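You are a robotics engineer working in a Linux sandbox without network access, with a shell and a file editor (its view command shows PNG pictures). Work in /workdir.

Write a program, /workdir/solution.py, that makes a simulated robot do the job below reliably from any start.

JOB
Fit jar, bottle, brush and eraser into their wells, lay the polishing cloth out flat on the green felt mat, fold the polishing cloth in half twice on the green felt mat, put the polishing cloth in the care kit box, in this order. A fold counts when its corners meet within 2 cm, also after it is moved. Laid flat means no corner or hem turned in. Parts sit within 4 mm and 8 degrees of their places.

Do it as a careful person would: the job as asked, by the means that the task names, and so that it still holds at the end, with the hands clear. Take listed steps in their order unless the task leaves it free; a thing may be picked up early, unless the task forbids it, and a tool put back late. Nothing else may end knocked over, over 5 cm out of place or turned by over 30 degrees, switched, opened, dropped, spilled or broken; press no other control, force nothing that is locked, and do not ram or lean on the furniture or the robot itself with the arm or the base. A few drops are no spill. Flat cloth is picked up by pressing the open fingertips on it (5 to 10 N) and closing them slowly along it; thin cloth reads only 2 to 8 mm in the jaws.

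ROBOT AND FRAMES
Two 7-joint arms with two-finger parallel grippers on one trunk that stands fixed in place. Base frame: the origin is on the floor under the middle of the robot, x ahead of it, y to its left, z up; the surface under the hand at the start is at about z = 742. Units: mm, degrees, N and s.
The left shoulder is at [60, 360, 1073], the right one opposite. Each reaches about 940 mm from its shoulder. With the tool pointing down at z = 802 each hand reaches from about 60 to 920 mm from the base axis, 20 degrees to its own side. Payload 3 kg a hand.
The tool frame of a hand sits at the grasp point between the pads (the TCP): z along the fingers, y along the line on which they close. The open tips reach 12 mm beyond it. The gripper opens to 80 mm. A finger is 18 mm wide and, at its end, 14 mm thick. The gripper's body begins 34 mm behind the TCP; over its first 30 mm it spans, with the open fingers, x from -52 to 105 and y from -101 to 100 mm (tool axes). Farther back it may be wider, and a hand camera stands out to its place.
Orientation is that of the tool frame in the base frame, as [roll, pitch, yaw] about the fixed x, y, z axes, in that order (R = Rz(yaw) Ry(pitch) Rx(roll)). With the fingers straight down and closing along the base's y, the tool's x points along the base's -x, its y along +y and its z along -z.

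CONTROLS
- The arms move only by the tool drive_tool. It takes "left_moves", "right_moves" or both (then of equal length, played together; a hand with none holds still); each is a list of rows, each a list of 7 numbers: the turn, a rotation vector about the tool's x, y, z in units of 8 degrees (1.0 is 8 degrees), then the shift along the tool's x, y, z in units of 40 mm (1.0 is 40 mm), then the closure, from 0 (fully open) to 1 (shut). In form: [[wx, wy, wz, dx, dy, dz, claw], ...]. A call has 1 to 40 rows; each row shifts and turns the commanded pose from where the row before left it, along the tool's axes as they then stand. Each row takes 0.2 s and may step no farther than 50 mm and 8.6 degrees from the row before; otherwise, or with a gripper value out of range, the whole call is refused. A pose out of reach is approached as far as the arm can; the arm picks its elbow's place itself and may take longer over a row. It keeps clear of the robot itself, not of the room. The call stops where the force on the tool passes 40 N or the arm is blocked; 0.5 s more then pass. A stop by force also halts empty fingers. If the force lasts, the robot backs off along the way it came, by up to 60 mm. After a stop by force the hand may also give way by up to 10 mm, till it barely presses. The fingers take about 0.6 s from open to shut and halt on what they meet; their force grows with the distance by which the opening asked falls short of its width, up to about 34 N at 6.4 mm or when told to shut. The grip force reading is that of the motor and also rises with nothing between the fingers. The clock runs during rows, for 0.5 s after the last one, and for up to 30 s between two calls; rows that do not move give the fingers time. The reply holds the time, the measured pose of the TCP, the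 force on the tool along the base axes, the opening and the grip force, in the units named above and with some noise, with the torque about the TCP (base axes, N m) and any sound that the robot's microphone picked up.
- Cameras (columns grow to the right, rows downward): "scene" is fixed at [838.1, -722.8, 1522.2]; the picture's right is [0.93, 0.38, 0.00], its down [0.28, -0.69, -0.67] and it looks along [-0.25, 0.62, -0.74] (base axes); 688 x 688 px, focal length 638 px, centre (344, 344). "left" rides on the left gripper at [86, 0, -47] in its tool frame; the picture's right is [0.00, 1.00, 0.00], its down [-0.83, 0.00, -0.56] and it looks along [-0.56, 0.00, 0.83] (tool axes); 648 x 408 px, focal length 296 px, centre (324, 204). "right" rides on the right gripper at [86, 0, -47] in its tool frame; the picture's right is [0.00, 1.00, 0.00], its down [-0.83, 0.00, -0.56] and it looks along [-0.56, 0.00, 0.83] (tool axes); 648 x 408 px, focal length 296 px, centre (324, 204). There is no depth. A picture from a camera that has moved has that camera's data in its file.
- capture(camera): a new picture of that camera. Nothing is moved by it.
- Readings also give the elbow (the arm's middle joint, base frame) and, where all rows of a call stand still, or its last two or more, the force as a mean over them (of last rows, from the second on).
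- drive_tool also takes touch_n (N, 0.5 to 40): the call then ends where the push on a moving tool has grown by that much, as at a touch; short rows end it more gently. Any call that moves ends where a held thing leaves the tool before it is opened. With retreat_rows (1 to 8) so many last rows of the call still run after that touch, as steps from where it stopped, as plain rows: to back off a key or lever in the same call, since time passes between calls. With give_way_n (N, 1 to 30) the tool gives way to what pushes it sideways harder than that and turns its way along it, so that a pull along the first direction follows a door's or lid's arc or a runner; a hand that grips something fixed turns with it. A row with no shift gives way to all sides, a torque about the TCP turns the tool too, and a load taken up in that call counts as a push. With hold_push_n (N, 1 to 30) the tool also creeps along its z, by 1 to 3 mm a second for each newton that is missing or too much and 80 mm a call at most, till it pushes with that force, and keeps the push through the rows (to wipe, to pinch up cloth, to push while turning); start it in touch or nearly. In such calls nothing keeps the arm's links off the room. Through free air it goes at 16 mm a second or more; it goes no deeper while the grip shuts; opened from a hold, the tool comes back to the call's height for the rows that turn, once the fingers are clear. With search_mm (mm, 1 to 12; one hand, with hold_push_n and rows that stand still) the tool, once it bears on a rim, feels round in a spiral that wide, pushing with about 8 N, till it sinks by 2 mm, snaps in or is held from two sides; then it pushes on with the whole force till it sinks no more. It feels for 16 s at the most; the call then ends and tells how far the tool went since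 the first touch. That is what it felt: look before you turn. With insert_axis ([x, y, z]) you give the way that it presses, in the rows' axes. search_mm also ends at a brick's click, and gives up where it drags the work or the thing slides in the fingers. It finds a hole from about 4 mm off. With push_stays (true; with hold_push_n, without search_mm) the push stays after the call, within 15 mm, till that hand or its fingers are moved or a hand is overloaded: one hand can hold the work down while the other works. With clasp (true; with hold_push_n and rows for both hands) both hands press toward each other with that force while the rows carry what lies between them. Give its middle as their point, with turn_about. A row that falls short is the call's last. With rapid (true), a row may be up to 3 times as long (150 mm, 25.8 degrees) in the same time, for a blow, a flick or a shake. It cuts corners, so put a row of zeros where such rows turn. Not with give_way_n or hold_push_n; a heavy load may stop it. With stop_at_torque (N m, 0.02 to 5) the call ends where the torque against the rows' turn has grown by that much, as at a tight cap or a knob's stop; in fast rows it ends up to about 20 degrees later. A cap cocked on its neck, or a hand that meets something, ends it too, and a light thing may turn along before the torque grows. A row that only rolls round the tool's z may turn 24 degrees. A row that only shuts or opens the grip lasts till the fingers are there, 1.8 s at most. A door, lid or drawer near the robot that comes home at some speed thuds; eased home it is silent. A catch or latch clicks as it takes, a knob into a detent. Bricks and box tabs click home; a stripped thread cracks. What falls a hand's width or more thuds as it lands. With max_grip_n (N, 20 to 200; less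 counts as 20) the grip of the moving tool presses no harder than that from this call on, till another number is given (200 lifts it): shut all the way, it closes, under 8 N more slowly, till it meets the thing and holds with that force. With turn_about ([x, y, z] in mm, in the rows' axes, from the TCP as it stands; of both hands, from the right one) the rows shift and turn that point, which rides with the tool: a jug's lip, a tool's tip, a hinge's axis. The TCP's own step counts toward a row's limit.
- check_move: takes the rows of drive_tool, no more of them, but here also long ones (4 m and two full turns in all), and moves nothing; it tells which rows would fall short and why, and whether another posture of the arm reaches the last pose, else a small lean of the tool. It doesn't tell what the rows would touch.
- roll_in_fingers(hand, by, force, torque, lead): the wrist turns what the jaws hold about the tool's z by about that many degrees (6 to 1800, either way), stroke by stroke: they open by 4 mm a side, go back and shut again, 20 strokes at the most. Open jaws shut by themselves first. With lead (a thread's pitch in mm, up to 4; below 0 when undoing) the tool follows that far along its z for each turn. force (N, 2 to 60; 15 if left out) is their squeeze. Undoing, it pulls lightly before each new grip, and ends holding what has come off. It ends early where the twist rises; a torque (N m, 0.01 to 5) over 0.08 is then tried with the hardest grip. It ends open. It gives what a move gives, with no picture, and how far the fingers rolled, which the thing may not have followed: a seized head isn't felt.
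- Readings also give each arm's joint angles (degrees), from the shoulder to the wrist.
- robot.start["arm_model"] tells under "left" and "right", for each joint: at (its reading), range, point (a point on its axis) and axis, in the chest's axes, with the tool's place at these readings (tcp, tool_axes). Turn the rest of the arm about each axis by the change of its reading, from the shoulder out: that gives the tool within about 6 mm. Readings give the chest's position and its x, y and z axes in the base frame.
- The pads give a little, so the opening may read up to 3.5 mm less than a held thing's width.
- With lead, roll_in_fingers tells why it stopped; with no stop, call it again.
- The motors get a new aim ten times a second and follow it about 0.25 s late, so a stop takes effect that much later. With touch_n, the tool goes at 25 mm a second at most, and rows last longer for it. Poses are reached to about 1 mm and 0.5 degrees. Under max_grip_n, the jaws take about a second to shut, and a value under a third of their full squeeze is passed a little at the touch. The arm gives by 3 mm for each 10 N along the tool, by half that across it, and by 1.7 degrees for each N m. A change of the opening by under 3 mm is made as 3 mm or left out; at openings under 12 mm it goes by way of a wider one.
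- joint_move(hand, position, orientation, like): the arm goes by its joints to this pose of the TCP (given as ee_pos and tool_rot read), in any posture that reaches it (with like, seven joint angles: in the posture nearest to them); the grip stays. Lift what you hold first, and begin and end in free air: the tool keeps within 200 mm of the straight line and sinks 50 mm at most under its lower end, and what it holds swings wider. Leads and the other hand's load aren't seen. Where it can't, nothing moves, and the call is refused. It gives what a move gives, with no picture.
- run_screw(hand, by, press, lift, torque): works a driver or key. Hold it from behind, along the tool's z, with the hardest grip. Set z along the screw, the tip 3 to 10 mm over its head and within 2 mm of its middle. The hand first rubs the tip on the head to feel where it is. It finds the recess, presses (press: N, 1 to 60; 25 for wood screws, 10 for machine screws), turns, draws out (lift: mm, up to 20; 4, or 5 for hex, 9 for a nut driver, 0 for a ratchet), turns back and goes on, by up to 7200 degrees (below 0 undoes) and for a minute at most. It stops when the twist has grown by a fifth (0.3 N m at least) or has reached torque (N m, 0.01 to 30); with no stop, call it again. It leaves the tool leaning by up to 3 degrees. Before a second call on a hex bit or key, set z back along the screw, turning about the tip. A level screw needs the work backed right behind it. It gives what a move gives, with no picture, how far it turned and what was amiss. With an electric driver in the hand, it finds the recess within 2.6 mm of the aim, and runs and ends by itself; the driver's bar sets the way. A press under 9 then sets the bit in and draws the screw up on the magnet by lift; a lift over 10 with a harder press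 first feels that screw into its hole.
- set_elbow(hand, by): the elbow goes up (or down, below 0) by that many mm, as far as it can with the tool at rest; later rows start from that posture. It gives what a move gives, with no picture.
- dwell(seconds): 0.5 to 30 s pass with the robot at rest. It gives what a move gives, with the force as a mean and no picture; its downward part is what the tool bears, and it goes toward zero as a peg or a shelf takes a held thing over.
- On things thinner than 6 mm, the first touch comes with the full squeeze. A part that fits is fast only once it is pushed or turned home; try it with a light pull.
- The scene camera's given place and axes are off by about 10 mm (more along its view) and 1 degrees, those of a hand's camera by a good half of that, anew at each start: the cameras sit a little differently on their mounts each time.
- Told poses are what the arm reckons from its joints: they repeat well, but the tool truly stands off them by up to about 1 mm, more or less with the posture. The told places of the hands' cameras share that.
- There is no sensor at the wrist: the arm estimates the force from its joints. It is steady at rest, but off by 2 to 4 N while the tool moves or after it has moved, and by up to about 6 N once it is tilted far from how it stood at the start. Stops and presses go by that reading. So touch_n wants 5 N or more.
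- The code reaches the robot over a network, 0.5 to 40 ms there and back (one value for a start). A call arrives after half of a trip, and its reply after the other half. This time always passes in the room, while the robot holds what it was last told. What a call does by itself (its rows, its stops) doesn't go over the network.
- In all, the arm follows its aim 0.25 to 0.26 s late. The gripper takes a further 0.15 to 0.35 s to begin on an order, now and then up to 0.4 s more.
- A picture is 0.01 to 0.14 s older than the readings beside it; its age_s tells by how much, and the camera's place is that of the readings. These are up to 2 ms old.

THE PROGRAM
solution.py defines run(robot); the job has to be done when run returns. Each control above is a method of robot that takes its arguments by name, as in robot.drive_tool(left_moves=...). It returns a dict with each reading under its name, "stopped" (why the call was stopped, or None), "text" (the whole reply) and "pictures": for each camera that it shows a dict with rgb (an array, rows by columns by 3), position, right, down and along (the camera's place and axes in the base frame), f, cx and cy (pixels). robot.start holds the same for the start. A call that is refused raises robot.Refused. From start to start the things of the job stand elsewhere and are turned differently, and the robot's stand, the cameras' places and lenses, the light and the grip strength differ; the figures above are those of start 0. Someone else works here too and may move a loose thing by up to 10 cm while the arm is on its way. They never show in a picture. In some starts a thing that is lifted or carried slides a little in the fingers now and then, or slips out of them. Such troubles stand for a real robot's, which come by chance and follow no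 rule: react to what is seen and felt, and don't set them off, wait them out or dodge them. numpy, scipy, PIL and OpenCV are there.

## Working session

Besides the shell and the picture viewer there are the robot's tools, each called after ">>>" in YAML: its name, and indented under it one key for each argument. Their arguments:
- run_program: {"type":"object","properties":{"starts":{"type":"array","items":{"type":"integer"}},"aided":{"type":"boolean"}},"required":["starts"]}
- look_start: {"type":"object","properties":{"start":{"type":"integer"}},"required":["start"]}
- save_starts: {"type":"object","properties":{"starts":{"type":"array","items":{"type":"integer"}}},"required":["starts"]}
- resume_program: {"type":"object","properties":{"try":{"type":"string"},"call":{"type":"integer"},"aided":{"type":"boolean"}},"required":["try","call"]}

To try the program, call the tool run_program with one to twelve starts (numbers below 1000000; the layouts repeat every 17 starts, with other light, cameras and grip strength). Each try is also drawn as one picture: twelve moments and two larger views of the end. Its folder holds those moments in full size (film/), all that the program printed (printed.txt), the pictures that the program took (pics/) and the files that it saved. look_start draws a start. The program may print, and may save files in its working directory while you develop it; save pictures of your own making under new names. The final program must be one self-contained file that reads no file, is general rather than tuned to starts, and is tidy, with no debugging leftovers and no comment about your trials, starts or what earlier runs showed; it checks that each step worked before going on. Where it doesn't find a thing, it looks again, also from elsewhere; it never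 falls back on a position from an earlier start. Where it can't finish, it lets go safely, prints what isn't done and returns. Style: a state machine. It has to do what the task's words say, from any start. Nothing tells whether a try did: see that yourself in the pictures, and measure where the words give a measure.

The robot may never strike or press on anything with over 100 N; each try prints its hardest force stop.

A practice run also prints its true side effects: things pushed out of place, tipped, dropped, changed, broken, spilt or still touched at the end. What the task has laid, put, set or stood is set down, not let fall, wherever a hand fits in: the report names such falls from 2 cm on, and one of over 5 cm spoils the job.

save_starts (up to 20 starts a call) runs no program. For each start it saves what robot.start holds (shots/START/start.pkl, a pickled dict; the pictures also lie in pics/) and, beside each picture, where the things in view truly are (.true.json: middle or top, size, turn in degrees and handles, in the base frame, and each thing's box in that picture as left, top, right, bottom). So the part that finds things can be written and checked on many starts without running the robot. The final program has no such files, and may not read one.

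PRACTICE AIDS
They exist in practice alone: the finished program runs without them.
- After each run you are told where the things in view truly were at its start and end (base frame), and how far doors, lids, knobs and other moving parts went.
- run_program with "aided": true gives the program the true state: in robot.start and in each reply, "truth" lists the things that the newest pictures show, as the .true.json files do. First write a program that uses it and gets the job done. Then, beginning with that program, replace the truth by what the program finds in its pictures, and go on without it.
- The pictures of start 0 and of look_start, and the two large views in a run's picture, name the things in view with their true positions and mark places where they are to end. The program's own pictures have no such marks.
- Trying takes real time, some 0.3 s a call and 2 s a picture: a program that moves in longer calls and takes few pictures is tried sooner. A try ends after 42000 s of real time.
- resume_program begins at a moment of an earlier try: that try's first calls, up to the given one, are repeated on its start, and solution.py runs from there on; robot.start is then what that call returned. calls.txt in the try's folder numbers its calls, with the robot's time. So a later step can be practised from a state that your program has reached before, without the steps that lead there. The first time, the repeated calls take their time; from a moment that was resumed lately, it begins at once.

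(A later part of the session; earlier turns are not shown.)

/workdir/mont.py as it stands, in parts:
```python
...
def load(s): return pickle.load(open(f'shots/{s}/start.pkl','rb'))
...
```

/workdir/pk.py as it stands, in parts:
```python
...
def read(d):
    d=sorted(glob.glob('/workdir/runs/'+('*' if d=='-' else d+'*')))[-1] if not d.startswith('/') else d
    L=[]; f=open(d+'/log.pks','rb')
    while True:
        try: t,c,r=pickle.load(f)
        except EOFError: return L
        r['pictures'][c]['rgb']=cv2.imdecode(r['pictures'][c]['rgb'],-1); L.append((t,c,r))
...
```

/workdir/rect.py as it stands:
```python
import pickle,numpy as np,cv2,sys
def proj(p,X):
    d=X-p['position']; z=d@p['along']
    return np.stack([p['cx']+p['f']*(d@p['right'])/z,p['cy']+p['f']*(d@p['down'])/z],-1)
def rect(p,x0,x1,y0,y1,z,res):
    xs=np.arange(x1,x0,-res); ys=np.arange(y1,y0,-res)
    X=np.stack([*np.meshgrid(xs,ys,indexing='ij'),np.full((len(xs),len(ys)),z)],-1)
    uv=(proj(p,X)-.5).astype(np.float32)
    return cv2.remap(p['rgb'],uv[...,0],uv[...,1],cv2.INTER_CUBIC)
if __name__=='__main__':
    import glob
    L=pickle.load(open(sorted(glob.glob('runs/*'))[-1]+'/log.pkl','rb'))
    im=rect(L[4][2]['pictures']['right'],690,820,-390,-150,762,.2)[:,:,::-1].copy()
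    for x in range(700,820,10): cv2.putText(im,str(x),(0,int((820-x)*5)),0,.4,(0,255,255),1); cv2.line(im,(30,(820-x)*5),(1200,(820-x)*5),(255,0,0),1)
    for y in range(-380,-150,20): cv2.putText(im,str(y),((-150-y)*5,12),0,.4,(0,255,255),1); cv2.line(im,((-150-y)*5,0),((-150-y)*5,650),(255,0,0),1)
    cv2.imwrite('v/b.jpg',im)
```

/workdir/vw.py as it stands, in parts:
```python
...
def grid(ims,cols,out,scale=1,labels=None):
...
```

View /workdir/v/a.jpg

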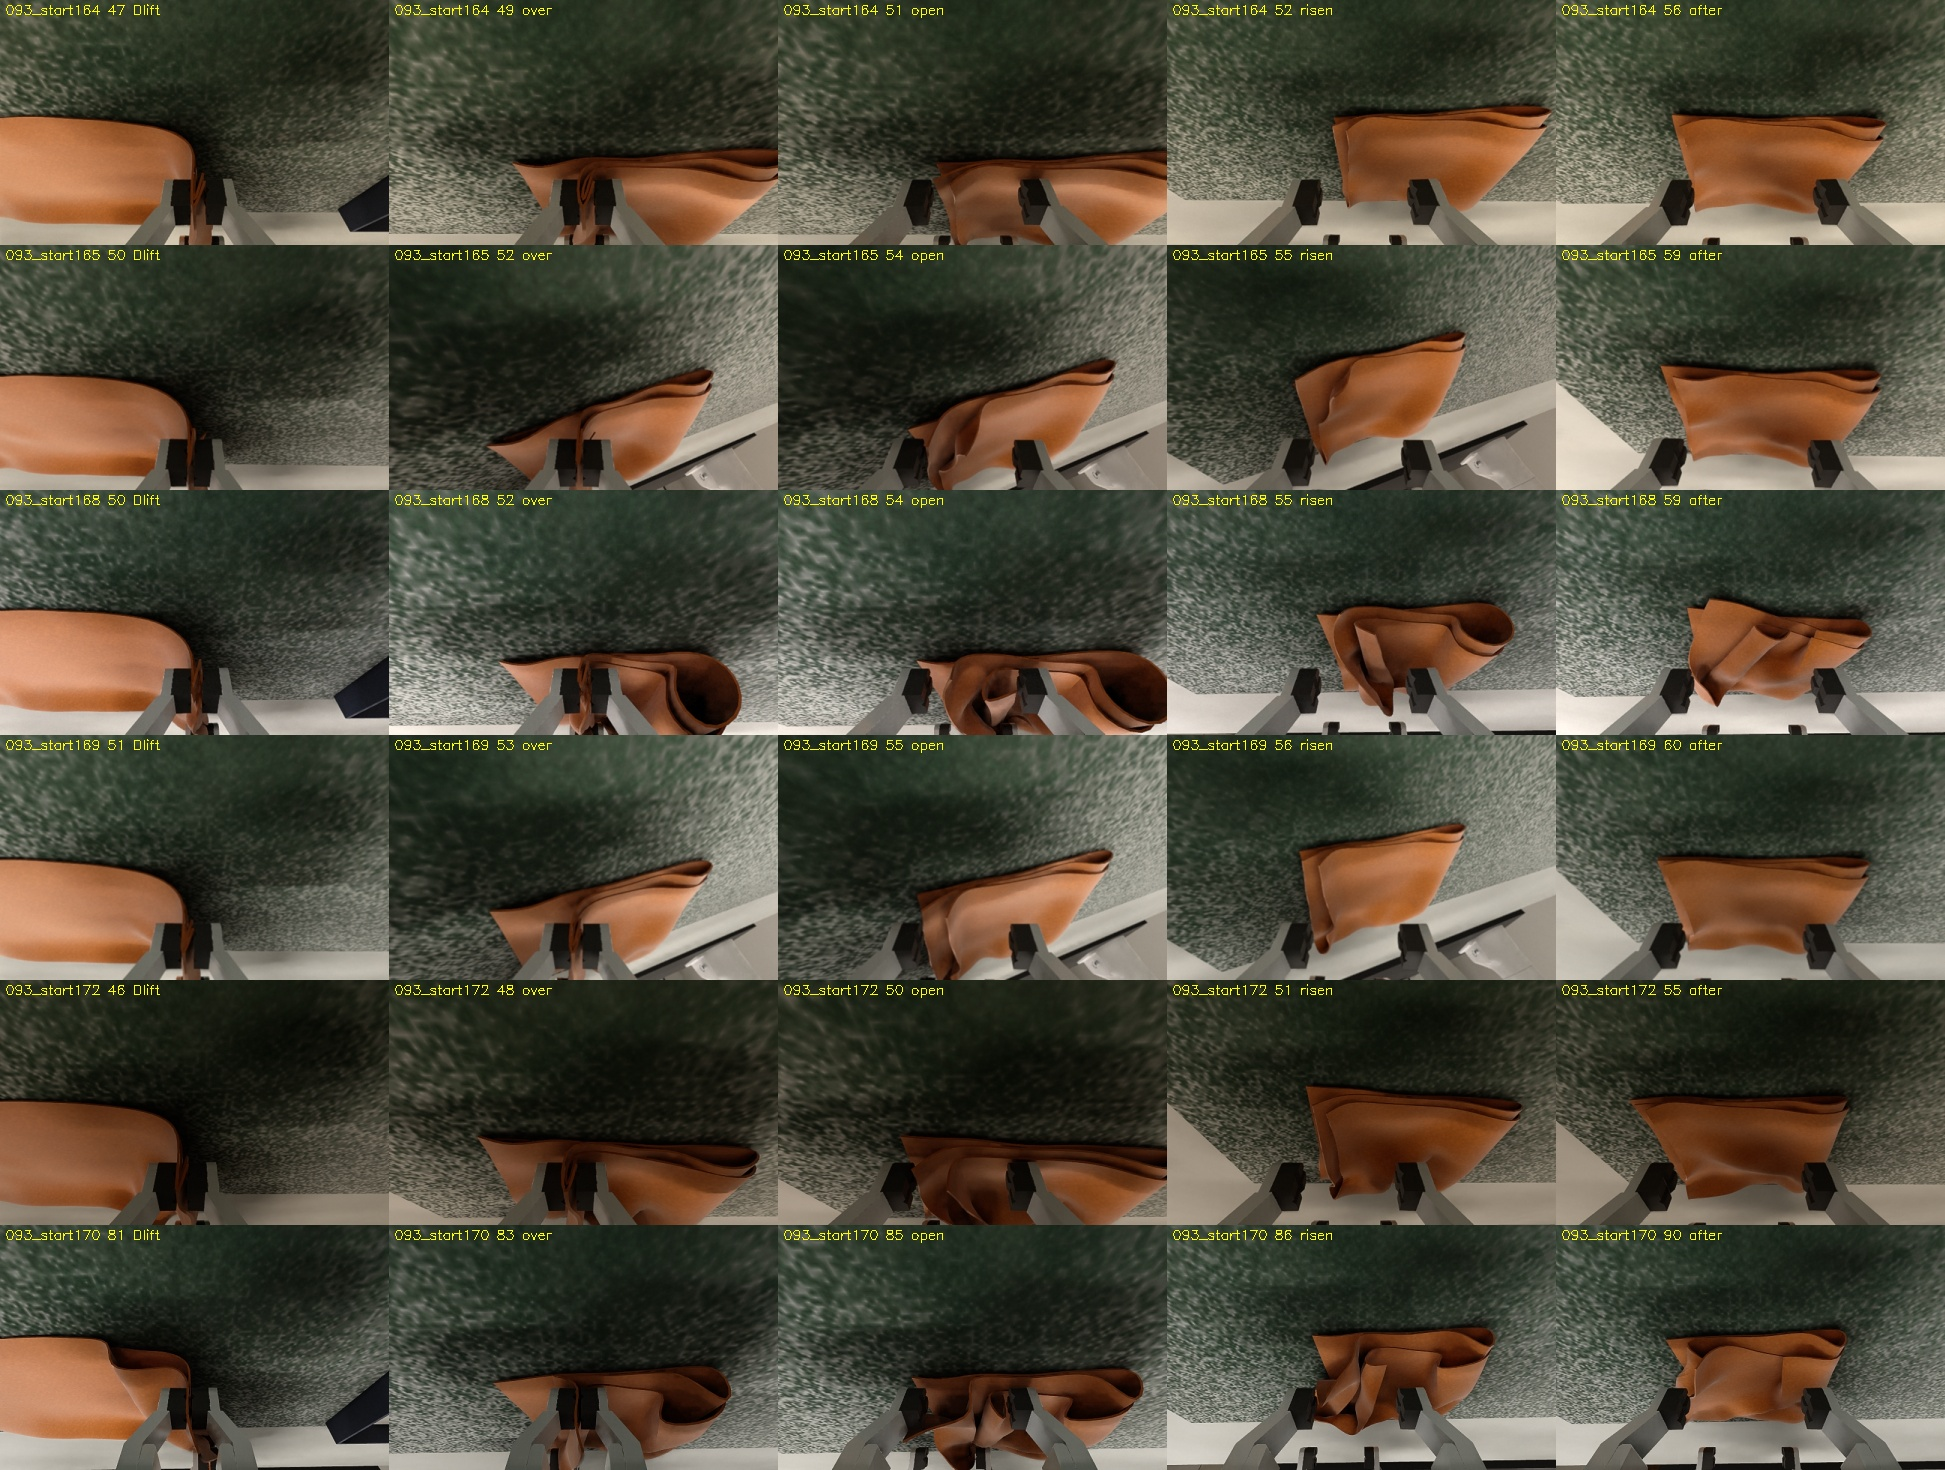

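```bash
cd /workdir && for n in 162 163 165 166 168 171; do echo "--- $n"; awk '/^== fold_twice/{on=1} on' runs/093_start$n/trace.txt | grep "^#" | grep -v " pic " | grep -i "force\|block\|left the\|reach\|clear" | sed 's/real [0-9]* //; s/\[[-0-9., ]*\] F/F/g' | cut -c1-330; done; grep -i "passed\|over 40\|force on" runs/093_start16[2358]/trace.txt | cut -c1-200 | head
```

```text
--- 162
#188 t=243.5 n=8 {'max_grip_n': 200} stopped in row 3 (right hand): the force on the tool passed its limit at 48 N (the readings are from after the stop); the commanded pose is now the measured one | l [653.9, -20.1, 757.3] F[1.1, 3.4, 2.3] o41.5 g0 | r [542.5, -34.5, 758.1] F[0.0, -1.7, 2.9] o47.8 g0 stops so far: 1, the hardes
#190 t=245.6 n=7 {'max_grip_n': 200} stopped in row 4 (right hand): the force on the tool passed its limit at 50 N (the readings are from after the stop); the commanded pose is now the measured one | l [653.0, -16.6, 757.6] F[0.7, 1.0, 1.3] o29.8 g0 | r [540.9, -28.6, 758.1] F[0.0, -2.3, 2.9] o34.8 g0 stops so far: 2, the hardes
#192 t=247.4 n=4 {'max_grip_n': 200} stopped in row 2 (right hand): the force on the tool passed its limit at 52 N (the readings are from after the stop); the commanded pose is now the measured one | l [653.3, -13.9, 757.1] F[-0.9, 0.8, 2.4] o24.8 g0 | r [541.0, -25.1, 758.0] F[-1.5, -2.7, 7.9] o26.0 g1 stops so far: 3, the hard
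#197 t=250.2 n=3  stopped in row 3 (right hand): the held thing left the tool; the commanded pose is now the measured one | l [652.4, 4.1, 757.4] F[-0.2, 1.0, 0.8] o15.5 g0 | r [541.9, -12.6, 760.1] F[-0.1, -2.0, 2.4] o16.0 g3 stops so far: 3, the hardest at 52 N
--- 163
#188 t=247.1 n=8 {'max_grip_n': 200} stopped in row 7 (right hand): the force on the tool passed its limit at 48 N (the readings are from after the stop); the commanded pose is now the measured one | l [651.9, -7.2, 757.1] F[0.2, 2.1, 1.1] o20.5 g1 | r [538.4, -21.2, 758.1] F[-2.2, 0.3, 4.4] o20.2 g1 stops so far: 1, the hardest
#204 t=261.4 n=6   | l [652.4, 241.7, 774.3] F[-1.9, 2.0, -0.7] o29.1 g0 | r [540.4, 254.5, 774.3] F[-0.5, 0.1, -1.1] o28.8 g0 right hand out of reach, approached as far as the arm can: row 3 (row 3: the arm is stretched; short by 3.0 mm and 0.0 degrees) stops so far: 1, the hardest at 48 N
--- 165
#192 t=264.0 n=8 {'max_grip_n': 200} stopped in row 5 (right hand): the force on the tool passed its limit at 48 N (the readings are from after the stop); the commanded pose is now the measured one | l [653.1, -16.5, 757.0] F[2.0, 1.6, 2.0] o29.8 g1 | r [541.1, -20.1, 757.9] F[-1.2, 1.7, 3.6] o30.4 g0 stops so far: 1, the hardes
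#194 t=266.4 n=3 {'max_grip_n': 200} stopped in row 3 (right hand): the held thing left the tool; the commanded pose is now the measured one | l [652.4, -1.3, 757.3] F[-1.3, 2.3, 2.2] o15.2 g1 | r [540.8, -4.2, 758.0] F[1.4, -0.6, 2.2] o15.6 g1 stops so far: 1, the hardest at 48 N
--- 166
#170 t=230.3 n=8 {'max_grip_n': 200} stopped in row 8 (left hand): the held thing left the tool; the commanded pose is now the measured one | l [702.9, -17.2, 757.5] F[-0.8, -0.2, 1.6] o15.0 g0 | r [590.2, -21.1, 758.5] F[1.2, 1.2, 2.5] o15.0 g0
#179 t=239.6 n=18   | l [709.5, 124.7, 817.8] F[-0.8, -0.4, -1.1] o3.0 g19 | r [599.8, 126.1, 822.1] F[3.3, 1.8, 0.4] o2.2 g16 right hand out of reach, approached as far as the arm can: row 10 (row 10: the arm would meet the other arm; short by 12.0 mm and 0.0 degrees)
#187 t=243.8 n=5   | l [711.7, 153.2, 847.7] F[-1.2, -0.3, -0.3] o20.6 g0 | r [600.9, 158.5, 846.8] F[0.8, 2.0, 0.5] o20.0 g0 left hand out of reach, approached as far as the arm can: row 1 (row 1: the arm would meet the other arm; short by 5.0 mm and 0.0 degrees)
#188 t=244.6 n=6   | l [711.3, 153.7, 843.1] F[-0.8, -1.0, 0.7] o9.4 g0 | r [601.9, 164.7, 835.1] F[1.0, 1.8, -0.2] o8.3 g0 left hand out of reach, approached as far as the arm can: row 1 (row 1: the arm would meet the other arm; short by 10.0 mm and 0.0 degrees)
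#193 t=253.5 n=3   | l [715.6, 216.3, 777.4] F[-0.2, -1.5, 0.0] o69.6 g0 | r [602.7, 218.0, 765.1] F[1.4, 3.3, -0.2] o69.9 g0 right hand out of reach, approached as far as the arm can: row 1 (row 1: the arm would meet the other arm; short by 9.0 mm and 0.0 degrees)
--- 168
#185 t=256.3 n=8 {'max_grip_n': 200} stopped in row 5 (right hand): the force on the tool passed its limit at 52 N (the readings are from after the stop); the commanded pose is now the measured one | l [656.7, -24.5, 757.3] F[0.8, -1.9, -0.4] o30.6 g1 | r [545.8, -22.9, 758.2] F[-1.3, -0.8, 2.3] o31.3 g0 stops so far: 1, the har
#187 t=258.7 n=3 {'max_grip_n': 200} stopped in row 3 (right hand): the held thing left the tool; the commanded pose is now the measured one | l [657.9, -12.1, 757.2] F[0.7, -1.7, 2.5] o16.6 g0 | r [547.5, -10.0, 758.5] F[0.5, -2.9, 2.8] o16.6 g0 stops so far: 1, the hardest at 52 N
--- 171
#237 t=320.4 n=8 {'max_grip_n': 200} stopped in row 8 (left hand): the held thing left the tool; the commanded pose is now the measured one | l [653.2, -0.6, 757.3] F[-1.3, 1.0, 1.7] o14.8 g0 | r [542.7, -15.6, 758.6] F[-1.4, -1.3, 2.8] o14.4 g1
#252 t=333.6 n=6   | l [652.1, 239.5, 774.7] F[-0.2, -0.7, 2.3] o28.9 g0 | r [540.9, 253.0, 775.3] F[1.0, -0.3, 0.3] o29.3 g0 right hand out of reach, approached as far as the arm can: row 3 (row 3: the arm is stretched; short by 5.0 mm and 0.0 degrees)
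#257 t=336.0 n=4   | l [652.6, 226.2, 811.0] F[0.8, 1.0, 2.0] o20.9 g0 | r [541.3, 250.9, 814.2] F[1.4, -0.9, 1.0] o26.2 g0 right hand out of reach, approached as far as the arm can: row 1 (row 1: joint 4 at its end (1 is at the shoulder); short by 16.0 mm and 5.0 degrees)
#258 t=336.8 n=5   | l [651.9, 220.6, 802.9] F[-1.4, 3.0, 2.5] o8.0 g0 | r [541.9, 250.0, 813.5] F[0.2, -0.4, 0.5] o8.4 g0 right hand out of reach, approached as far as the arm can: row 1 (row 1: joint 4 at its end (1 is at the shoulder); short by 13.0 mm and 4.0 degrees)
#259 t=338.2 n=20   | l [651.7, 219.8, 800.3] F[-0.5, 0.8, 2.2] o5.7 g0 | r [542.6, 250.8, 812.2] F[-1.4, 0.8, -0.7] o6.8 g0 right hand out of reach, approached as far as the arm can: row 1 (row 1: joint 4 at its end (1 is at the shoulder); short by 3.0 mm and 1.0 degrees)
#262 t=343.5 n=24   | l [641.9, 228.2, 895.3] F[0.0, 0.2, 1.4] o79.4 g0 | r [544.1, 252.3, 890.2] F[0.5, 0.4, -0.2] o79.8 g0 right hand out of reach, approached as far as the arm can: row 1 (row 1: joint 4 at its end (1 is at the shoulder); short by 33.0 mm and 1.0 degrees)
#263 t=344.2 n=23   | l [632.5, 236.7, 900.2] F[0.6, -1.5, 0.8] o79.4 g0 | r [544.3, 251.5, 890.2] F[0.5, -0.1, 1.0] o79.8 g0 right hand out of reach, approached as far as the arm can: row 1 (row 1: joint 4 at its end (1 is at the shoulder); short by 32.0 mm and 1.0 degrees)
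runs/093_start162/trace.txt:#41 t=52.9 real 3 n=5 {'touch_n': 7} stopped in row 5 (right hand): the force on the tool changed by as much as was asked; the commanded pose now lies on the row's line, as
runs/093_start162/trace.txt:#61 t=75.8 real 2 n=5 {'touch_n': 7} stopped in row 5 (right hand): the force on the tool changed by as much as was asked; the commanded pose now lies on the row's line, as
runs/093_start162/trace.txt:#77 t=97.4 real 3 n=5 {'touch_n': 7} stopped in row 5 (right hand): the force on the tool changed by as much as was asked; the commanded pose now lies on the row's line, as
runs/093_start162/trace.txt:#92 t=118.3 real 2 n=4 {'touch_n': 6} stopped in row 4 (right hand): the force on the tool changed by as much as was asked; the commanded pose now lies on the row's line, a
runs/093_start162/trace.txt:#100 t=126.4 real 2 n=5 {'touch_n': 7} stopped in row 5 (right hand): the force on the tool changed by as much as was asked; the commanded pose now lies on the row's line, 
runs/093_start162/trace.txt:#188 t=243.5 real 6 n=8 {'max_grip_n': 200} stopped in row 3 (right hand): the force on the tool passed its limit at 48 N (the readings are from after the stop); the comman
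runs/093_start162/trace.txt:#190 t=245.6 real 5 n=7 {'max_grip_n': 200} stopped in row 4 (right hand): the force on the tool passed its limit at 50 N (the readings are from after the stop); the comman
runs/093_start162/trace.txt:#192 t=247.4 real 4 n=4 {'max_grip_n': 200} stopped in row 2 (right hand): the force on the tool passed its limit at 52 N (the readings are from after the stop); the comman
runs/093_start163/trace.txt:#41 t=51.3 real 4 n=5 {'touch_n': 7} stopped in row 5 (right hand): the force on the tool changed by as much as was asked; the commanded pose now lies on the row's line, as
runs/093_start163/trace.txt:#61 t=73.3 real 3 n=5 {'touch_n': 7} stopped in row 5 (right hand): the force on the tool changed by as much as was asked; the commanded pose now lies on the row's line, as
```

```bash
cd /workdir && awk '/^== fold_twice/{on=1} on' runs/093_start168/trace.txt | grep "^#" | grep -v " pic " | sed 's/real [0-9]* //' | cut -c1-260 | head -30
```

```text
#177 t=245.3 n=1   | l [585.8, 98.8, 1030.9] [-179.6, -20.0, 166.3] F[1.4, 0.4, 0.0] o79.9 g0 | r [430.4, -440.4, 1000.4] [-179.9, -0.2, -179.8] F[0.0, 0.0, -0.4] o79.9 g0
#178 t=250.4 n=23   | l [655.8, -29.1, 889.1] [-176.4, 10.2, -1.7] F[2.1, -0.2, -0.7] o57.2 g0 | r [466.1, -29.4, 891.1] [176.4, 21.1, 178.3] F[0.5, 1.1, 1.0] o56.9 g0
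#181 t=252.3 n=6   | l [656.5, -28.1, 786.3] [-176.4, 10.2, -1.6] F[1.2, 0.4, 1.6] o57.2 g0 | r [546.7, -29.7, 788.0] [176.4, 21.1, 178.4] F[0.5, -0.6, -0.5] o56.9 g0
#182 t=253.2 n=2   | l [656.4, -29.0, 760.5] [-176.4, 10.2, -1.6] F[-0.1, 0.4, -0.6] o57.2 g0 | r [546.2, -29.2, 763.2] [176.4, 21.1, 178.3] F[-0.3, 0.1, 2.2] o56.9 g0
#183 t=254.7 n=5   | l [656.7, -28.9, 757.3] [-177.5, 10.0, -2.2] F[-7.5, 6.1, 16.7] o56.2 g0 | r [546.5, -29.9, 758.5] [177.4, 21.3, 178.7] F[-0.2, -2.6, 16.2] o56.9 g1
#185 t=256.3 n=8 {'max_grip_n': 200} stopped in row 5 (right hand): the force on the tool passed its limit at 52 N (the readings are from after the stop); the commanded pose is now the measured one | l [656.7, -24.5, 757.3] [-177.3, 9.6, -1.7] F[0.8, -1.9, -0.
#186 t=257.2 n=2   | l [657.0, -22.0, 756.8] [-177.4, 9.5, -2.0] F[0.1, -8.8, 13.2] o31.0 g2 | r [545.9, -22.5, 758.1] [177.4, 21.1, 178.3] F[-3.4, -13.2, 19.3] o32.4 g5 stops so far: 1, the hardest at 52 N
#187 t=258.7 n=3 {'max_grip_n': 200} stopped in row 3 (right hand): the held thing left the tool; the commanded pose is now the measured one | l [657.9, -12.1, 757.2] [-176.6, 9.9, -1.8] F[0.7, -1.7, 2.5] o16.6 g0 | r [547.5, -10.0, 758.5] [176.4, 21.3, 178.0]
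#188 t=259.6 n=2   | l [658.1, -10.8, 756.8] [-176.8, 9.5, -1.8] F[-3.3, -3.7, 13.5] o16.2 g0 | r [547.4, -10.0, 758.1] [176.4, 21.1, 178.4] F[2.3, -1.7, 14.2] o16.6 g0 stops so far: 1, the hardest at 52 N
#191 t=261.1 n=4   | l [657.2, -6.3, 757.4] [-176.7, 9.9, -1.8] F[0.4, -1.8, -0.7] o16.6 g0 | r [546.1, -8.0, 758.9] [176.6, 20.8, 178.5] F[1.6, 1.5, 0.4] o16.6 g0 stops so far: 1, the hardest at 52 N
#192 t=263.6 n=1 {'max_grip_n': 20}  | l [656.8, -6.3, 757.9] [-176.6, 9.9, -1.8] F[-0.2, -1.7, -1.0] o5.8 g17 | r [546.5, -8.0, 759.1] [176.5, 21.0, 178.6] F[1.5, 1.2, 2.4] o3.2 g22 stops so far: 1, the hardest at 52 N
#193 t=264.8 n=3   | l [657.5, 3.9, 791.7] [179.9, 10.2, -1.4] F[-0.6, 0.2, -0.3] o5.8 g17 | r [546.2, 2.0, 791.7] [179.9, 21.0, 178.5] F[2.3, -0.7, 1.4] o3.2 g22 stops so far: 1, the hardest at 52 N
#196 t=268.6 n=16   | l [662.8, 215.4, 766.1] [179.8, 10.2, -1.5] F[-0.3, -2.7, 0.0] o5.8 g18 | r [552.9, 218.2, 766.1] [-180.0, 20.9, 178.5] F[3.0, 0.4, 1.9] o3.2 g22 stops so far: 1, the hardest at 52 N
#199 t=270.6 n=6   | l [664.1, 236.4, 765.7] [179.8, 10.2, -1.4] F[1.2, -1.8, 0.5] o50.4 g0 | r [553.1, 238.9, 766.0] [-179.9, 20.8, 178.2] F[0.7, -0.4, -0.2] o50.4 g0 stops so far: 1, the hardest at 52 N
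#201 t=271.7 n=3   | l [663.8, 236.2, 806.2] [179.8, 10.2, -1.4] F[0.4, -1.1, -1.8] o50.4 g0 | r [553.6, 238.9, 805.4] [-179.9, 20.7, 178.2] F[0.1, 0.5, -0.8] o50.4 g0 stops so far: 1, the hardest at 52 N
#204 t=273.4 n=3   | l [662.4, 190.6, 801.6] [179.8, 10.0, -1.7] F[1.4, 0.9, 0.4] o30.2 g0 | r [551.8, 193.0, 801.9] [180.0, 21.0, 178.3] F[2.0, 0.0, -2.0] o26.3 g0 stops so far: 1, the hardest at 52 N
#205 t=274.6 n=3   | l [662.8, 190.9, 768.2] [179.8, 10.2, -1.7] F[2.4, -0.7, 2.4] o4.7 g0 | r [552.0, 193.2, 769.8] [-179.9, 20.9, 178.3] F[0.5, 0.4, -0.1] o4.7 g0 stops so far: 1, the hardest at 52 N
#206 t=275.9 n=4   | l [663.9, 190.7, 762.0] [179.6, 10.1, -1.7] F[1.6, 1.9, 6.1] o5.0 g0 | r [552.1, 193.2, 762.7] [179.9, 21.0, 178.2] F[-0.1, -3.1, 7.0] o4.3 g0 stops so far: 1, the hardest at 52 N
#208 t=278.3 n=9   | l [663.1, 222.1, 758.8] [179.7, 10.1, -1.5] F[2.0, -3.0, 0.2] o69.5 g0 | r [553.5, 224.8, 762.5] [179.8, 21.0, 178.3] F[0.3, -2.9, 5.6] o69.5 g0 stops so far: 1, the hardest at 52 N
#210 t=279.4 n=3   | l [663.4, 222.7, 802.8] [179.9, 10.1, -1.6] F[0.7, 0.3, -1.4] o69.5 g0 | r [553.1, 225.0, 804.4] [-179.8, 20.9, 178.5] F[1.9, 1.2, -0.8] o69.8 g0 stops so far: 1, the hardest at 52 N
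#213 t=280.8 n=3   | l [663.5, 223.2, 889.9] [179.8, 10.1, -1.5] F[0.9, 0.5, -0.7] o69.5 g0 | r [473.3, 225.4, 889.9] [-179.9, 21.0, 178.5] F[-0.2, 0.1, -0.6] o69.8 g0 stops so far: 1, the hardest at 52 N
#214 t=281.5 n=1   | r [473.7, 225.2, 889.7] [-179.8, 21.0, 178.5] F[0.2, 0.7, -0.8] o69.8 g0 stops so far: 1, the hardest at 52 N
#215 t=285.4 n=17   | r [428.4, -440.0, 998.3] [179.7, 0.1, 179.9] F[0.2, 1.9, -1.0] o79.6 g0 stops so far: 1, the hardest at 52 N
#216 t=286.2 n=1   | l [663.7, 223.1, 889.6] [179.8, 10.1, -1.5] F[0.1, -0.5, 0.7] o69.5 g0 stops so far: 1, the hardest at 52 N
#217 t=291.3 n=23   | l [587.3, 170.4, 1030.0] [179.8, -20.1, 169.8] F[1.3, 0.0, -0.9] o79.6 g0 stops so far: 1, the hardest at 52 N
#219 t=292.1 n=1   | l [587.4, 170.5, 1029.9] [179.8, -20.1, 169.8] F[1.3, 0.0, -0.8] o79.6 g0 | r [428.4, -440.1, 998.2] [179.7, 0.1, 179.9] F[-2.0, 0.3, -1.4] o79.6 g0 stops so far: 1, the hardest at 52 N
#220 t=294.2 n=8   | l [430.0, 419.9, 998.4] [-179.8, 0.1, -179.8] F[0.7, -1.3, -0.9] o79.6 g0 | r [430.0, -440.1, 1000.4] [-179.8, -0.1, 179.9] F[0.4, -0.5, -1.7] o79.6 g0 stops so far: 1, the hardest at 52 N
```

```bash
cd /workdir && cat pk.py | head -30; grep -v "^#.*n=\|truth" runs/093_start167/trace.txt | head -12; python3 - <<'E'
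from pk import read
from vw import grid
L=read('093_start167')
grid([x[2]['pictures'][x[1]]['rgb'][:,:,::-1] for x in L[:4]],2,'v/a.jpg',0.8,['%d %s'%(i,x[1]) for i,x in enumerate(L[:4])])
E
```

```text
import pickle,cv2,sys,glob,numpy as np
from vw import grid,crop
def read(d):
    d=sorted(glob.glob('/workdir/runs/'+('*' if d=='-' else d+'*')))[-1] if not d.startswith('/') else d
    L=[]; f=open(d+'/log.pks','rb')
    while True:
        try: t,c,r=pickle.load(f)
        except EOFError: return L
        r['pictures'][c]['rgb']=cv2.imdecode(r['pictures'][c]['rgb'],-1); L.append((t,c,r))
if __name__=='__main__':
    L=read(sys.argv[1]); cols=int(sys.argv[2]); sc=float(sys.argv[3]); sel=sys.argv[4:]
    idx=[]
    for s in sel:
        if ':' in s: idx+=list(range(len(L)))[slice(*[int(x) if x else None for x in s.split(':')])]
        elif s.lstrip('-').isdigit(): idx.append(int(s)%len(L))
        else: idx+=[i for i,l in enumerate(L) if s in l[:2]]
    idx=idx or range(len(L))
    grid([crop(L[i][2]['pictures'][L[i][1]])[:,:,::-1] for i in idx],cols,'v/a.jpg',sc,[f'{i} {L[i][0]}' for i in idx])
== survey jar (after call 0)
#3 pic 0 left survey
#4 pic 1 right survey
#7 pic 2 left survey
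#8 pic 3 right survey
   cpu 1.3
== survey jar (after call 8)
#11 pic 4 left survey
#12 pic 5 right survey
#15 pic 6 left survey
#16 pic 7 right survey
   cpu 1.2
```

View /workdir/v/a.jpg

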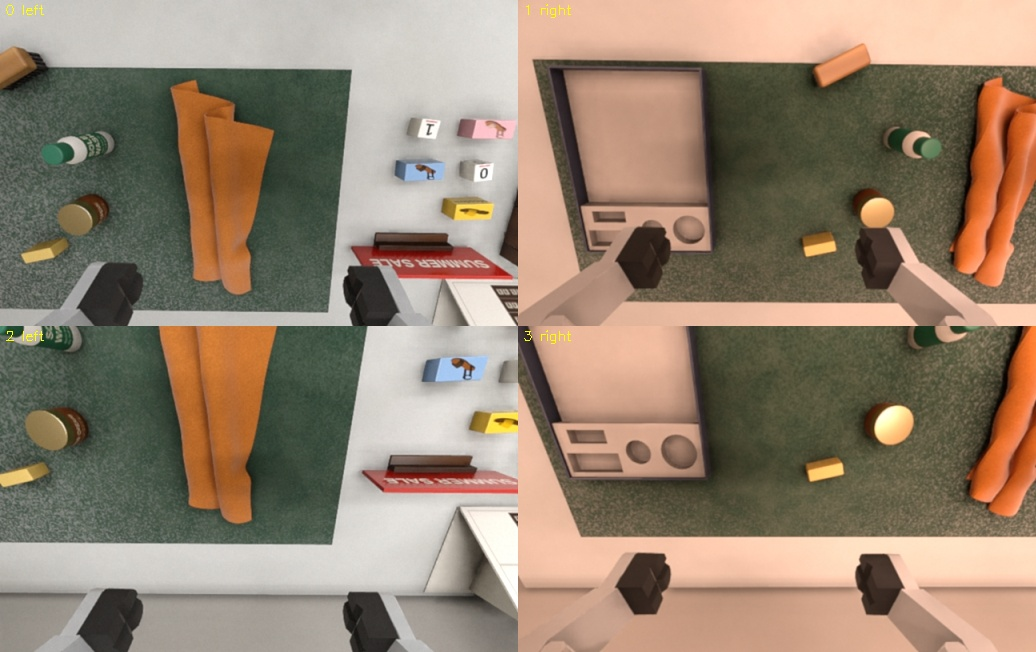

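```bash
cd /workdir && cat m_vision.py
```

```text
# ---------------------------------------------------------------------------
# Pictures
# ---------------------------------------------------------------------------

ORANGE, YELLOW, GREEN, PALE, DARK, FELT, GLARE = (1 << bit for bit in range(7))


class Camera:
    """What has been learnt about a hand camera: its white, and how it sits on its mount."""

    def __init__(self):
        self.white = None
        self.mount = Frame.upright(0, 0, 0, 0)

    def balance(self, views):
        """Takes the pale table for white; its tint comes from what is not overexposed."""
        pixels = np.vstack([view.rgb[::3, ::3].reshape(-1, 3) for view in views]).astype(float)
        pale = pixels[pixels.min(axis=1) > 0.75 * pixels.max(axis=1)]
        level = np.percentile(pale.mean(axis=1), 85)
        pale = pale[pale.max(axis=1) < 250]
        tint = np.median(pale[pale.sum(axis=1) >= np.percentile(pale.sum(axis=1), 90)], axis=0)
        self.white = tint / tint.mean() * (level if level < 250 else 290)


class View:
    """One picture of a hand camera, with the tool's frame and opening at that moment."""

    def __init__(self, camera, picture, tool, opening):
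        self.camera, self.tool = camera, tool
        self.screens = list(tool(finger_points(opening)).reshape(2, -1, 3))
        self.rgb = picture["rgb"]
        self.told = Frame(picture["position"], np.array([picture[k] for k in ("right", "down", "along")]).T)
        self.focal, self.centre = picture["f"], vec(picture["cx"] - 0.5, picture["cy"] - 0.5)

    @property
    def frame(self):
        return self.told @ self.camera.mount

    def project(self, points, frame=None):
        local = (frame or self.frame).inverse()(points)
        return local[..., :2] / np.maximum(local[..., 2:], 1.0) * self.focal + self.centre

    def ground(self, pixels, z):
        """Where the rays through pixels meet the level z."""
        rays = np.insert((pixels - self.centre) / self.focal, 2, 1.0, axis=-1) @ self.frame.axes.T
        return self.frame.origin + rays * (z - self.frame.origin[2]) / np.minimum(rays[..., 2:], -0.05)

    @cached_property
    def colours(self):
        return cv2.GaussianBlur((self.rgb / self.camera.white).astype(np.float32), (0, 0), 0.7)

    @cached_property
    def classes(self):
        hue, saturation, value = cv2.split(cv2.cvtColor(cv2.GaussianBlur(self.colours, (0, 0), 1.0), cv2.COLOR_RGB2HSV))
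        strong = (saturation > 0.27) & (value > 0.1)
        return (ORANGE * (strong & (hue < 36)) + YELLOW * (strong & (hue > 35) & (hue < 75))
                + GREEN * (strong & (hue > 146) & (hue < 175)) + PALE * ((saturation < 0.15) & (value > 0.5))
                + GLARE * ((value > 1.2) | (self.rgb.max(axis=2) > 250)) + DARK * (value < 0.3)
                + FELT * ((hue > 75) & (hue < 175) & (value < 0.72) & (saturation > 0.03)))

    def behind(self, *screens):
        """The same picture, less what further convex bodies (given by their points) hide."""
        view = copy(self)
        view.screens = self.screens + list(screens)
        return view

    @property
    def clear(self):
        """The part of the picture that the fingers and other screens leave free."""
        mask = np.ones(self.rgb.shape[:2], np.uint8)
        for screen in self.screens:
            if self.frame.inverse()(screen)[:, 2].min() > 5:
                cv2.fillConvexPoly(mask, cv2.convexHull(self.project(screen).astype(np.int32)), 0)
        return cv2.erode(mask, np.ones((9, 9)), borderValue=0) > 0

    def lookup(self, image, pixels):
        column = np.clip(pixels[..., 0] + 0.5, 0, image.shape[1] - 1).astype(int)
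        row = np.clip(pixels[..., 1] + 0.5, 0, image.shape[0] - 1).astype(int)
        return image[row, column]


# ---------------------------------------------------------------------------
# Finding things by their colours
# ---------------------------------------------------------------------------


@dataclass
class Probes:
    """Points in a thing's frame that should (or, around it, should not) show some colour classes."""
    points: np.ndarray
    classes: np.ndarray
    inside: np.ndarray
    normals: np.ndarray = None

    @staticmethod
    def flat(*groups):
        return Probes(np.vstack([points for points, _, _ in groups]),
                      np.concatenate([[classes] * len(points) for points, classes, _ in groups]),
                      np.concatenate([[inside] * len(points) for points, _, inside in groups]))

    def agreement(self, views, origins, axes):
        """How well the pictures agree, from 0 to 1, with the thing standing at each of origins."""
        hits, seen, facing = np.zeros((3, 2, len(origins)))
        points = origins[:, None] + self.points @ axes.T
        for view in views:
            weights = np.ones(points.shape[:2])
            if self.normals is not None:
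                frontal = np.sum(unit(view.frame.origin - points) * (self.normals @ axes.T), axis=-1)
                weights = np.where(self.inside, np.maximum(frontal - 0.15, 0), np.abs(frontal) < 0.3)
            pixels = view.project(points)
            shown = weights * view.lookup(view.clear, pixels)
            right = shown * ((view.lookup(view.classes, pixels) & self.classes > 0) == self.inside)
            for k, group in enumerate((self.inside, ~self.inside)):
                hits[k] += right[:, group].sum(axis=1)
                seen[k] += shown[:, group].sum(axis=1)
                facing[k] += weights[:, group].sum(axis=1) / len(views)
        return np.prod(hits / (np.maximum(seen, 0.6 * facing) + 1e-9), axis=0)

    def search(self, views, spots, attitudes, pivot=(0, 0, 0)):
        """The best agreement and its frame among attitudes, with the thing's point pivot on one of spots."""
        best = (0.0, None)
        for axes, first in product(attitudes, range(0, len(spots), 2000)):
            origins = spots[first:first + 2000] - axes @ pivot
            scores = self.agreement(views, origins, axes)
            if scores.max() > best[0]:
                best = (scores.max(), Frame(origins[scores.argmax()], axes))
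        return best


def around(centre, reach, step):
    steps = np.arange(-reach, reach + 1e-6, step)
    return lattice(centre[0] + steps, centre[1] + steps, (centre[2],))


def rectangle(centre, size, z, spacing, margin=0.0):
    """Points along a rectangle's sides, counter-clockwise, and their tangents."""
    corners = np.array([(1, -1), (1, 1), (-1, 1), (-1, -1), (1, -1)]) * np.array(size) / 2 + centre
    points, tangents = [], []
    for start, end in zip(corners, corners[1:]):
        length = np.linalg.norm(end - start)
        for along in np.linspace(margin + spacing / 4, length - margin - spacing / 4, max(2, round(length / spacing))):
            points.append((*(start + unit(end - start) * along), z))
            tangents.append((*unit(end - start), 0))
    return np.array(points), np.array(tangents)


def circle(centre, radius, z, count):
    angles = np.arange(count) * 2 * np.pi / count
    spokes = np.c_[np.cos(angles), np.sin(angles), 0 * angles]
    return vec(*centre, z) + radius * spokes, np.cross(UP, spokes)


def find_mat(views):
    probes = Probes.flat((rectangle((0, 0), np.subtract(MAT_SIZE, 30), 0, 40)[0], FELT, True),
                         (rectangle((0, 0), np.add(MAT_SIZE, 30), 0, 40)[0], FELT, False))
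    return probes.search(views, around((720, 0, MAT_Z), 300, 10), [turned(yaw) for yaw in (0, -4, 4, -8, 8)])


def find_box(views, mat):
    floor = lattice(np.linspace(-125, 50, 6), np.linspace(-85, 85, 6), (TRAY_FLOOR - MAT_Z,))
    insert = rectangle((101, 0), (66, 190), INSERT_TOP - MAT_Z, 25)[0]
    walls = rectangle((0, 0), np.add(BOX_SIZE, 2), BOX_TOP - MAT_Z - 4, 12)[0]
    probes = Probes.flat((np.vstack([floor, insert]), PALE, True), (walls, PALE, False))
    score, box = probes.search(views, mat(around((0, -280, 0), 200, 8)), [turned(yaw) for yaw in range(-30, 31, 6)])
    if box is None:
        return score, box
    return probes.search(views, around(box.origin, 9, 1.5), [turned(box.yaw + yaw) for yaw in range(-4, 5)])


# ---------------------------------------------------------------------------
# Measuring things by their edges
# ---------------------------------------------------------------------------


@dataclass
class Model:
    """A thing to fit. outline(view, place) gives edge points and tangents in the thing's frame."""
    place: Frame
    outline: object
    freedom: tuple
    darker_inside: bool = False
    support: float = 0.0


def mat_outline(view, place):
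    return rectangle((0, 0), MAT_SIZE, 0, 14, margin=6)


def box_outline(seated):
    """The rims of the empty wells, and the lines where the dark walls meet the tray's pale floor."""
    level = INSERT_TOP - MAT_Z
    rims = [circle(part.well, (part.size[0] + WELL_PLAY) / 2, level, 36) if part.round else
            rectangle(part.well, np.add(part.size[1::-1], WELL_PLAY), level, 4, margin=2)
            for part in PARTS if part not in seated]
    walls, tangents = rectangle((0, 0), BOX_INSIDE, 0, 14, margin=20)
    walls, tangents = walls[walls[:, 0] < 35], tangents[walls[:, 0] < 35]

    def outline(view, place):
        from_inside = np.sum((place.inverse()(view.frame.origin) - walls) * np.cross(UP, tangents), axis=1) > 0
        lines = walls + np.where(from_inside, TRAY_FLOOR - MAT_Z, BOX_TOP - MAT_Z)[:, None] * UP, -tangents
        return tuple(np.vstack(column) for column in zip(lines, *rims))
    return outline


def find_edges(view, model, reach):
    """Searches across a model's outline. Returns the model's points, the pixels found and their normals."""
    points, tangents = model.outline(view, model.place)
    pixels = view.project(model.place(points))
    forward = view.project(model.place(points + tangents)) - pixels
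    shown = view.lookup(view.clear, pixels)
    points, pixels, forward = points[shown], pixels[shown], forward[shown]
    if not len(points):
        return points, pixels, pixels, 0
    scale = view.focal / np.linalg.norm(model.place(points) - view.frame.origin, axis=1)
    forward = unit(forward)
    outward = forward[:, ::-1] * (-1, 1)
    widest = max(3.0, reach * scale.max())
    offsets = np.arange(-widest - 2, widest + 2.01, 0.25)
    across = (pixels[:, None] + offsets[:, None] * outward[:, None]).astype(np.float32)
    profile = sum(cv2.remap(view.colours, across + (shift * forward[:, None]).astype(np.float32), None,
                            cv2.INTER_LINEAR, borderMode=cv2.BORDER_REPLICATE) for shift in (-2, -1, 0, 1, 2)) / 5
    slope = 4 * ndimage.gaussian_filter1d(profile, 2.5, axis=1, order=1)
    grey = slope.mean(axis=2)
    tint = np.linalg.norm(slope - grey[..., None], axis=2)
    strength = grey if model.darker_inside else np.hypot(grey, 3 * tint)
    limit = np.maximum(3.0, reach * scale)[:, None]
    peaks = (strength >= ndimage.maximum_filter1d(strength, 3, axis=1)) & (np.abs(offsets) < limit)
    best = np.argmax(strength * peaks * (1 - 0.6 * (offsets / limit) ** 2), axis=1)
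    good = (strength * peaks)[np.arange(len(best)), best] > 0.015
    found = pixels + offsets[best][:, None] * outward
    return points[good], found[good], outward[good], len(points)


def fit(models, views, reaches, cameras=()):
    """Moves models, and the mounts of cameras, till their outlines lie on the edges in views."""
    anchors = [model.place for model in models] + [Frame.upright(0, 0, 0, 0)] * len(cameras)
    freedom = np.array([model.freedom for model in models] + [(6, 6, 6, 0.7, 0.7, 0.7)] * len(cameras), float)
    free = freedom > 0

    def apply(values):
        changes = np.zeros(freedom.shape)
        changes[free] = values * freedom[free]
        frames = [anchor.nudged(change) for anchor, change in zip(anchors, changes)]
        for model, frame in zip(models, frames):
            model.place = frame
        for camera, frame in zip(cameras, frames[len(models):]):
            camera.mount = frame

    def misses(model, view, points, pixels, normals, count):
        return np.sum((view.project(model.place(points)) - pixels) * normals, axis=1)

    def residuals(values):
        apply(values)
        return np.concatenate([misses(*sighting) for sighting in sightings] + [0.3 * values])

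    values = np.zeros(free.sum())
    for reach in reaches:
        sightings = [(model, view, *find_edges(view, model, reach)) for model in models for view in views]
        values = least_squares(residuals, values, loss="cauchy", f_scale=max(0.5, reach / 3), max_nfev=15).x
        apply(values)
    for model in models:
        own = [sighting for sighting in sightings if sighting[0] is model]
        model.support = sum(np.sum(np.abs(misses(*s)) < 1.2) for s in own) / max(20, sum(s[-1] for s in own))


# ---------------------------------------------------------------------------
# The looks of the parts
# ---------------------------------------------------------------------------


@dataclass(frozen=True)
class Band:
    """A slice of a part in one colour: a prism with rounded corners and rounded lower and upper edges."""
    low: float
    high: float
    length: float
    width: float
    corner: float
    roundings: tuple
    colour: int

    def ring(self, z, inset=0.0, count=48):
        angles = (np.arange(count) + 0.5) * 2 * np.pi / count
        spokes = np.c_[np.cos(angles), np.sin(angles), 0 * angles]
        core = vec(self.length / 2 - self.corner, self.width / 2 - self.corner, 0)
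        return np.sign(spokes) * core + spokes * (self.corner - inset) + z * UP

    @cached_property
    def vertices(self):
        under, over = self.roundings
        arc = [(1 - math.sin(angle), 1 - math.cos(angle)) for angle in np.radians((0, 30, 60, 90))]
        return np.vstack([self.ring(self.low + under * rise, under * inset) for rise, inset in arc]
                         + [self.ring(self.high - over * rise, over * inset) for rise, inset in arc])

    def side(self, z, inset=0.0):
        """Evenly spread points round the side, and their normals."""
        points, tangents = resample(self.ring(z, inset), 8.0)
        return points, np.cross(tangents, UP)


LOOKS = {
    JAR: (Band(0, 29.6, 50.4, 50.4, 25.2, (2.2, 0), ORANGE), Band(29.6, 43, 50, 50, 25, (0, 1.4), YELLOW)),
    BOTTLE: (Band(0, 17.2, 34, 34, 17, (3.2, 0), PALE), Band(17.2, 60.3, 34.4, 34.4, 17.2, (0, 0), GREEN),
             Band(60.3, 74.4, 34.2, 34.2, 17.1, (0, 9), PALE), Band(74.4, 92, 24.4, 24.4, 12.2, (0, 1.1), GREEN)),
    BRUSH: (Band(0, 20.5, 68, 24, 2, (0, 0), DARK), Band(20.5, 36, 72.2, 28, 4.6, (0.8, 4), ORANGE)),
    ERASER: (Band(0, 32, 50.3, 18.5, 2.3, (2.3, 2.3), YELLOW),),
}


def resample(loop, spacing):
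    """Evenly spaced points and tangents along a closed polygon."""
    loop = np.vstack([loop, loop[:1]])
    legs = np.diff(loop, axis=0)
    run = np.concatenate([[0], np.cumsum(np.linalg.norm(legs, axis=1))])
    stations = np.arange(spacing / 2, run[-1], spacing)
    leg = np.searchsorted(run, stations) - 1
    return loop[leg] + unit(legs[leg]) * (stations - run[leg])[:, None], unit(legs[leg])


def part_outline(part, sunk=-1.0):
    """The outlines of a part's bands, less what nearer bands hide and what is sunk in a well."""
    def outline(view, place):
        bands, hulls, edges = LOOKS[part], [], []
        eye = place.inverse()(view.frame.origin)[2]
        for band in bands:
            pixels = view.project(place(band.vertices)).astype(np.float32)
            order = cv2.convexHull(pixels, returnPoints=False)[:, 0]
            hulls.append(pixels[order])
            edges.append(resample(band.vertices[order], 2.0))
        for k, (points, tangents) in enumerate(edges):
            nearer = hulls[k + 1:] * bool(eye > bands[k].high) + hulls[:k] * bool(eye < bands[k].low)
            bare = [all(cv2.pointPolygonTest(hull, pixel.tolist(), True) < -1 for hull in nearer)
                    for pixel in view.project(place(points))]
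            bare &= points[:, 2] > sunk
            edges[k] = points[bare], tangents[bare]
        return tuple(np.vstack(column) for column in zip(*edges))
    return outline


@cache
def part_probes(part):
    bands, groups = LOOKS[part], []
    top = bands[-1]
    for band in bands:
        for z in np.linspace(band.low, band.high, 2 + math.ceil((band.high - band.low) / 12))[1:-1]:
            groups.append((*band.side(z), band.colour, True))
            groups.append((*band.side(z, -5), top.colour, False))
    for inset in (3, top.width / 3):
        face = top.side(top.high, inset)[0]
        groups.append((face, np.tile(UP, (len(face), 1)), top.colour | GLARE * (part is JAR), True))
        face = bands[0].side(0, inset)[0]
        groups.append((face, np.tile(-UP, (len(face), 1)), bands[0].colour, True))
    for z, rise, band in ((top.high + 3.5, 1, top), (-3.5, -1, bands[0])):
        rim, normals = band.side(z, -3.5)
        groups += [(rim, unit(normals + slope * rise * UP), top.colour, False) for slope in (0.4, 1, 2.5)]
    probes = Probes.flat(*[(points, colour, inside) for points, _, colour, inside in groups])
    probes.normals = np.vstack([normals for _, normals, _, _ in groups])
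    return probes


def find_part(part, views, spots):
    """Looks for a part standing on one of spots. Returns how well the pictures agree, and its place."""
    colour = LOOKS[part][-1].colour
    tops = [view.project(spots + (part.size[2] - 2) * UP) for view in views]
    likely = np.any([view.lookup(view.clear & (view.classes & colour > 0), top) for view, top in zip(views, tops)], axis=0)
    yaws = (0,) if part.round else range(0, 180, 15)
    score, place = part_probes(part).search(views, spots[likely], [turned(yaw) for yaw in yaws])
    if place is None:
        return score, place
    yaws = (0,) if part.round else (-8, -4, 0, 4, 8)
    return part_probes(part).search(views, around(place.origin, 4, 1), [turned(place.yaw + yaw) for yaw in yaws])


def fit_part(part, views, place, shift, turn):
    """Fits a part by its edges; shift and turn give its freedom along and about its own axes."""
    model = Model(place, part_outline(part), (*shift, *(turn * vec(1, 1, not part.round))))
    fit([model], views, (5, 3, 1.5))
    return model


def find_any_way(part, views, spots):
    """Looks for a part standing, lying or leaning over one of spots. Returns its merit and its place."""
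    probes = part_probes(part)
    colours = sum({band.colour for band in LOOKS[part]} - {PALE, DARK})
    votes = sum(view.lookup(view.classes & colours > 0, view.project(spots + 22 * UP)).astype(int) for view in views)
    spots = spots[votes >= min(2, len(views))]
    best = (0.0, None)
    for pitch, roll in [(pitch, 0) for pitch in (0, 30, 60, 90, 120, 180)] + [(0, 30), (0, 60), (0, 90)] * (not part.round):
        leaning = (pitch + roll) % 90 > 0
        height = np.abs(turned(0, pitch, roll)[2]) @ part.size / 2
        attitudes = [turned(yaw, pitch, roll) for yaw in range(0, 360, 24)]
        score, place = probes.search(views, spots + height * UP, attitudes, part.middle)
        if score < 0.15:
            continue
        for step in (4, 4, 2, 2, 1):
            nudges = np.vstack([np.zeros(3), UP, -UP] + [np.eye(3)[:2], -np.eye(3)[:2]] * leaning) * 2 * step
            steps = (0, -step, step)
            score, place = probes.search(views, place(part.middle) + lattice(steps, steps, steps if leaning else (0,)),
                                         Rotation.from_rotvec(nudges, degrees=True).as_matrix() @ place.axes, part.middle)
        plumb = np.abs(place.axes[2]).round()
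        model = fit_part(part, views, place, *((vec(5, 5, 5), 8) if leaning else (5 * (1 - plumb), 8 * plumb)))
        merit = 0.7 * model.support + 0.3 * score - 0.08 * leaning - 0.03 * bool(pitch + roll)
        if merit > best[0]:
            best = merit, plainest(part, model.place)
    return best


def plainest(part, place):
    """Of the frames that give a part the same look, the one that is nearest to upright and has a level y."""
    if part is ERASER and place.tilt > 90:
        place = place @ Frame((0, 0, part.size[2]), turned(0, 0, 180))
    if place.tilt < UPRIGHT:
        return Frame.upright(*place.origin, place.yaw)
    return place @ Frame.upright(0, 0, 0, bearing(place.axes[2]) * part.round)
```

```bash
cd /workdir && cat > wb.py <<'E'
import glob,pickle,cv2,numpy as np,sys
def first(d,n=4):
    L=[]; f=open(d+'/log.pks','rb')
    for _ in range(n):
        t,c,r=pickle.load(f); r['pictures'][c]['rgb']=cv2.imdecode(r['pictures'][c]['rgb'],-1); L.append((t,c,r))
    return L
def white(ims,k):
    pixels=np.vstack([im[::3,::3].reshape(-1,3) for im in ims]).astype(float)
    pale=pixels[pixels.min(axis=1)>k*pixels.max(axis=1)]
    level=np.percentile(pale.mean(axis=1),85)
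    pale=pale[pale.max(axis=1)<250]
    tint=np.median(pale[pale.sum(axis=1)>=np.percentile(pale.sum(axis=1),90)],axis=0)
    return tint/tint.mean()*(level if level<250 else 290)
if __name__=='__main__':
  seen=set(); out=[]
  for d in sorted(glob.glob('runs/0[789]*')):
    n=d.split('start')[-1]
    if n in seen: continue
    try: L=first(d)
    except Exception: continue
    if L[0][0]!='survey': continue
    seen.add(n)
    for c in('left','right'):
        ims=[r['pictures'][c]['rgb'] for t,cc,r in L if cc==c]
        a,b=white(ims,0.75),white(ims,0.5); out.append((np.abs(a/b-1).max(),n,c,a.round(),b.round(),round(b.min()/b.max(),2)))
  print(len(out))
  for o in sorted(out,key=lambda o:-o[0])[:8]: print(*o)
  print(sorted(o[-1] for o in out)[:10])
E
python3 wb.py
```

```text
202
0.2598445880601987 167 right [253. 212. 209.] [241. 193. 166.] 0.69
0.09091828751333142 97 right [198. 184. 167.] [182. 169. 153.] 0.84
0.06424808490389378 85 right [169. 158. 144.] [159. 148. 136.] 0.85
0.06030519305161475 132 right [178. 165. 146.] [168. 155. 138.] 0.82
0.05387902760695096 128 right [182. 176. 162.] [174. 168. 154.] 0.89
0.05129578770103649 101 right [183. 175. 162.] [174. 166. 154.] 0.88
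0.050926697597594384 163 right [180. 176. 162.] [172. 168. 154.] 0.9
0.049712218094866145 108 right [163. 169. 167.] [156. 161. 160.] 0.97
[np.float64(0.69), np.float64(0.8), np.float64(0.82), np.float64(0.82), np.float64(0.83), np.float64(0.84), np.float64(0.84), np.float64(0.84), np.float64(0.84), np.float64(0.84)]
```

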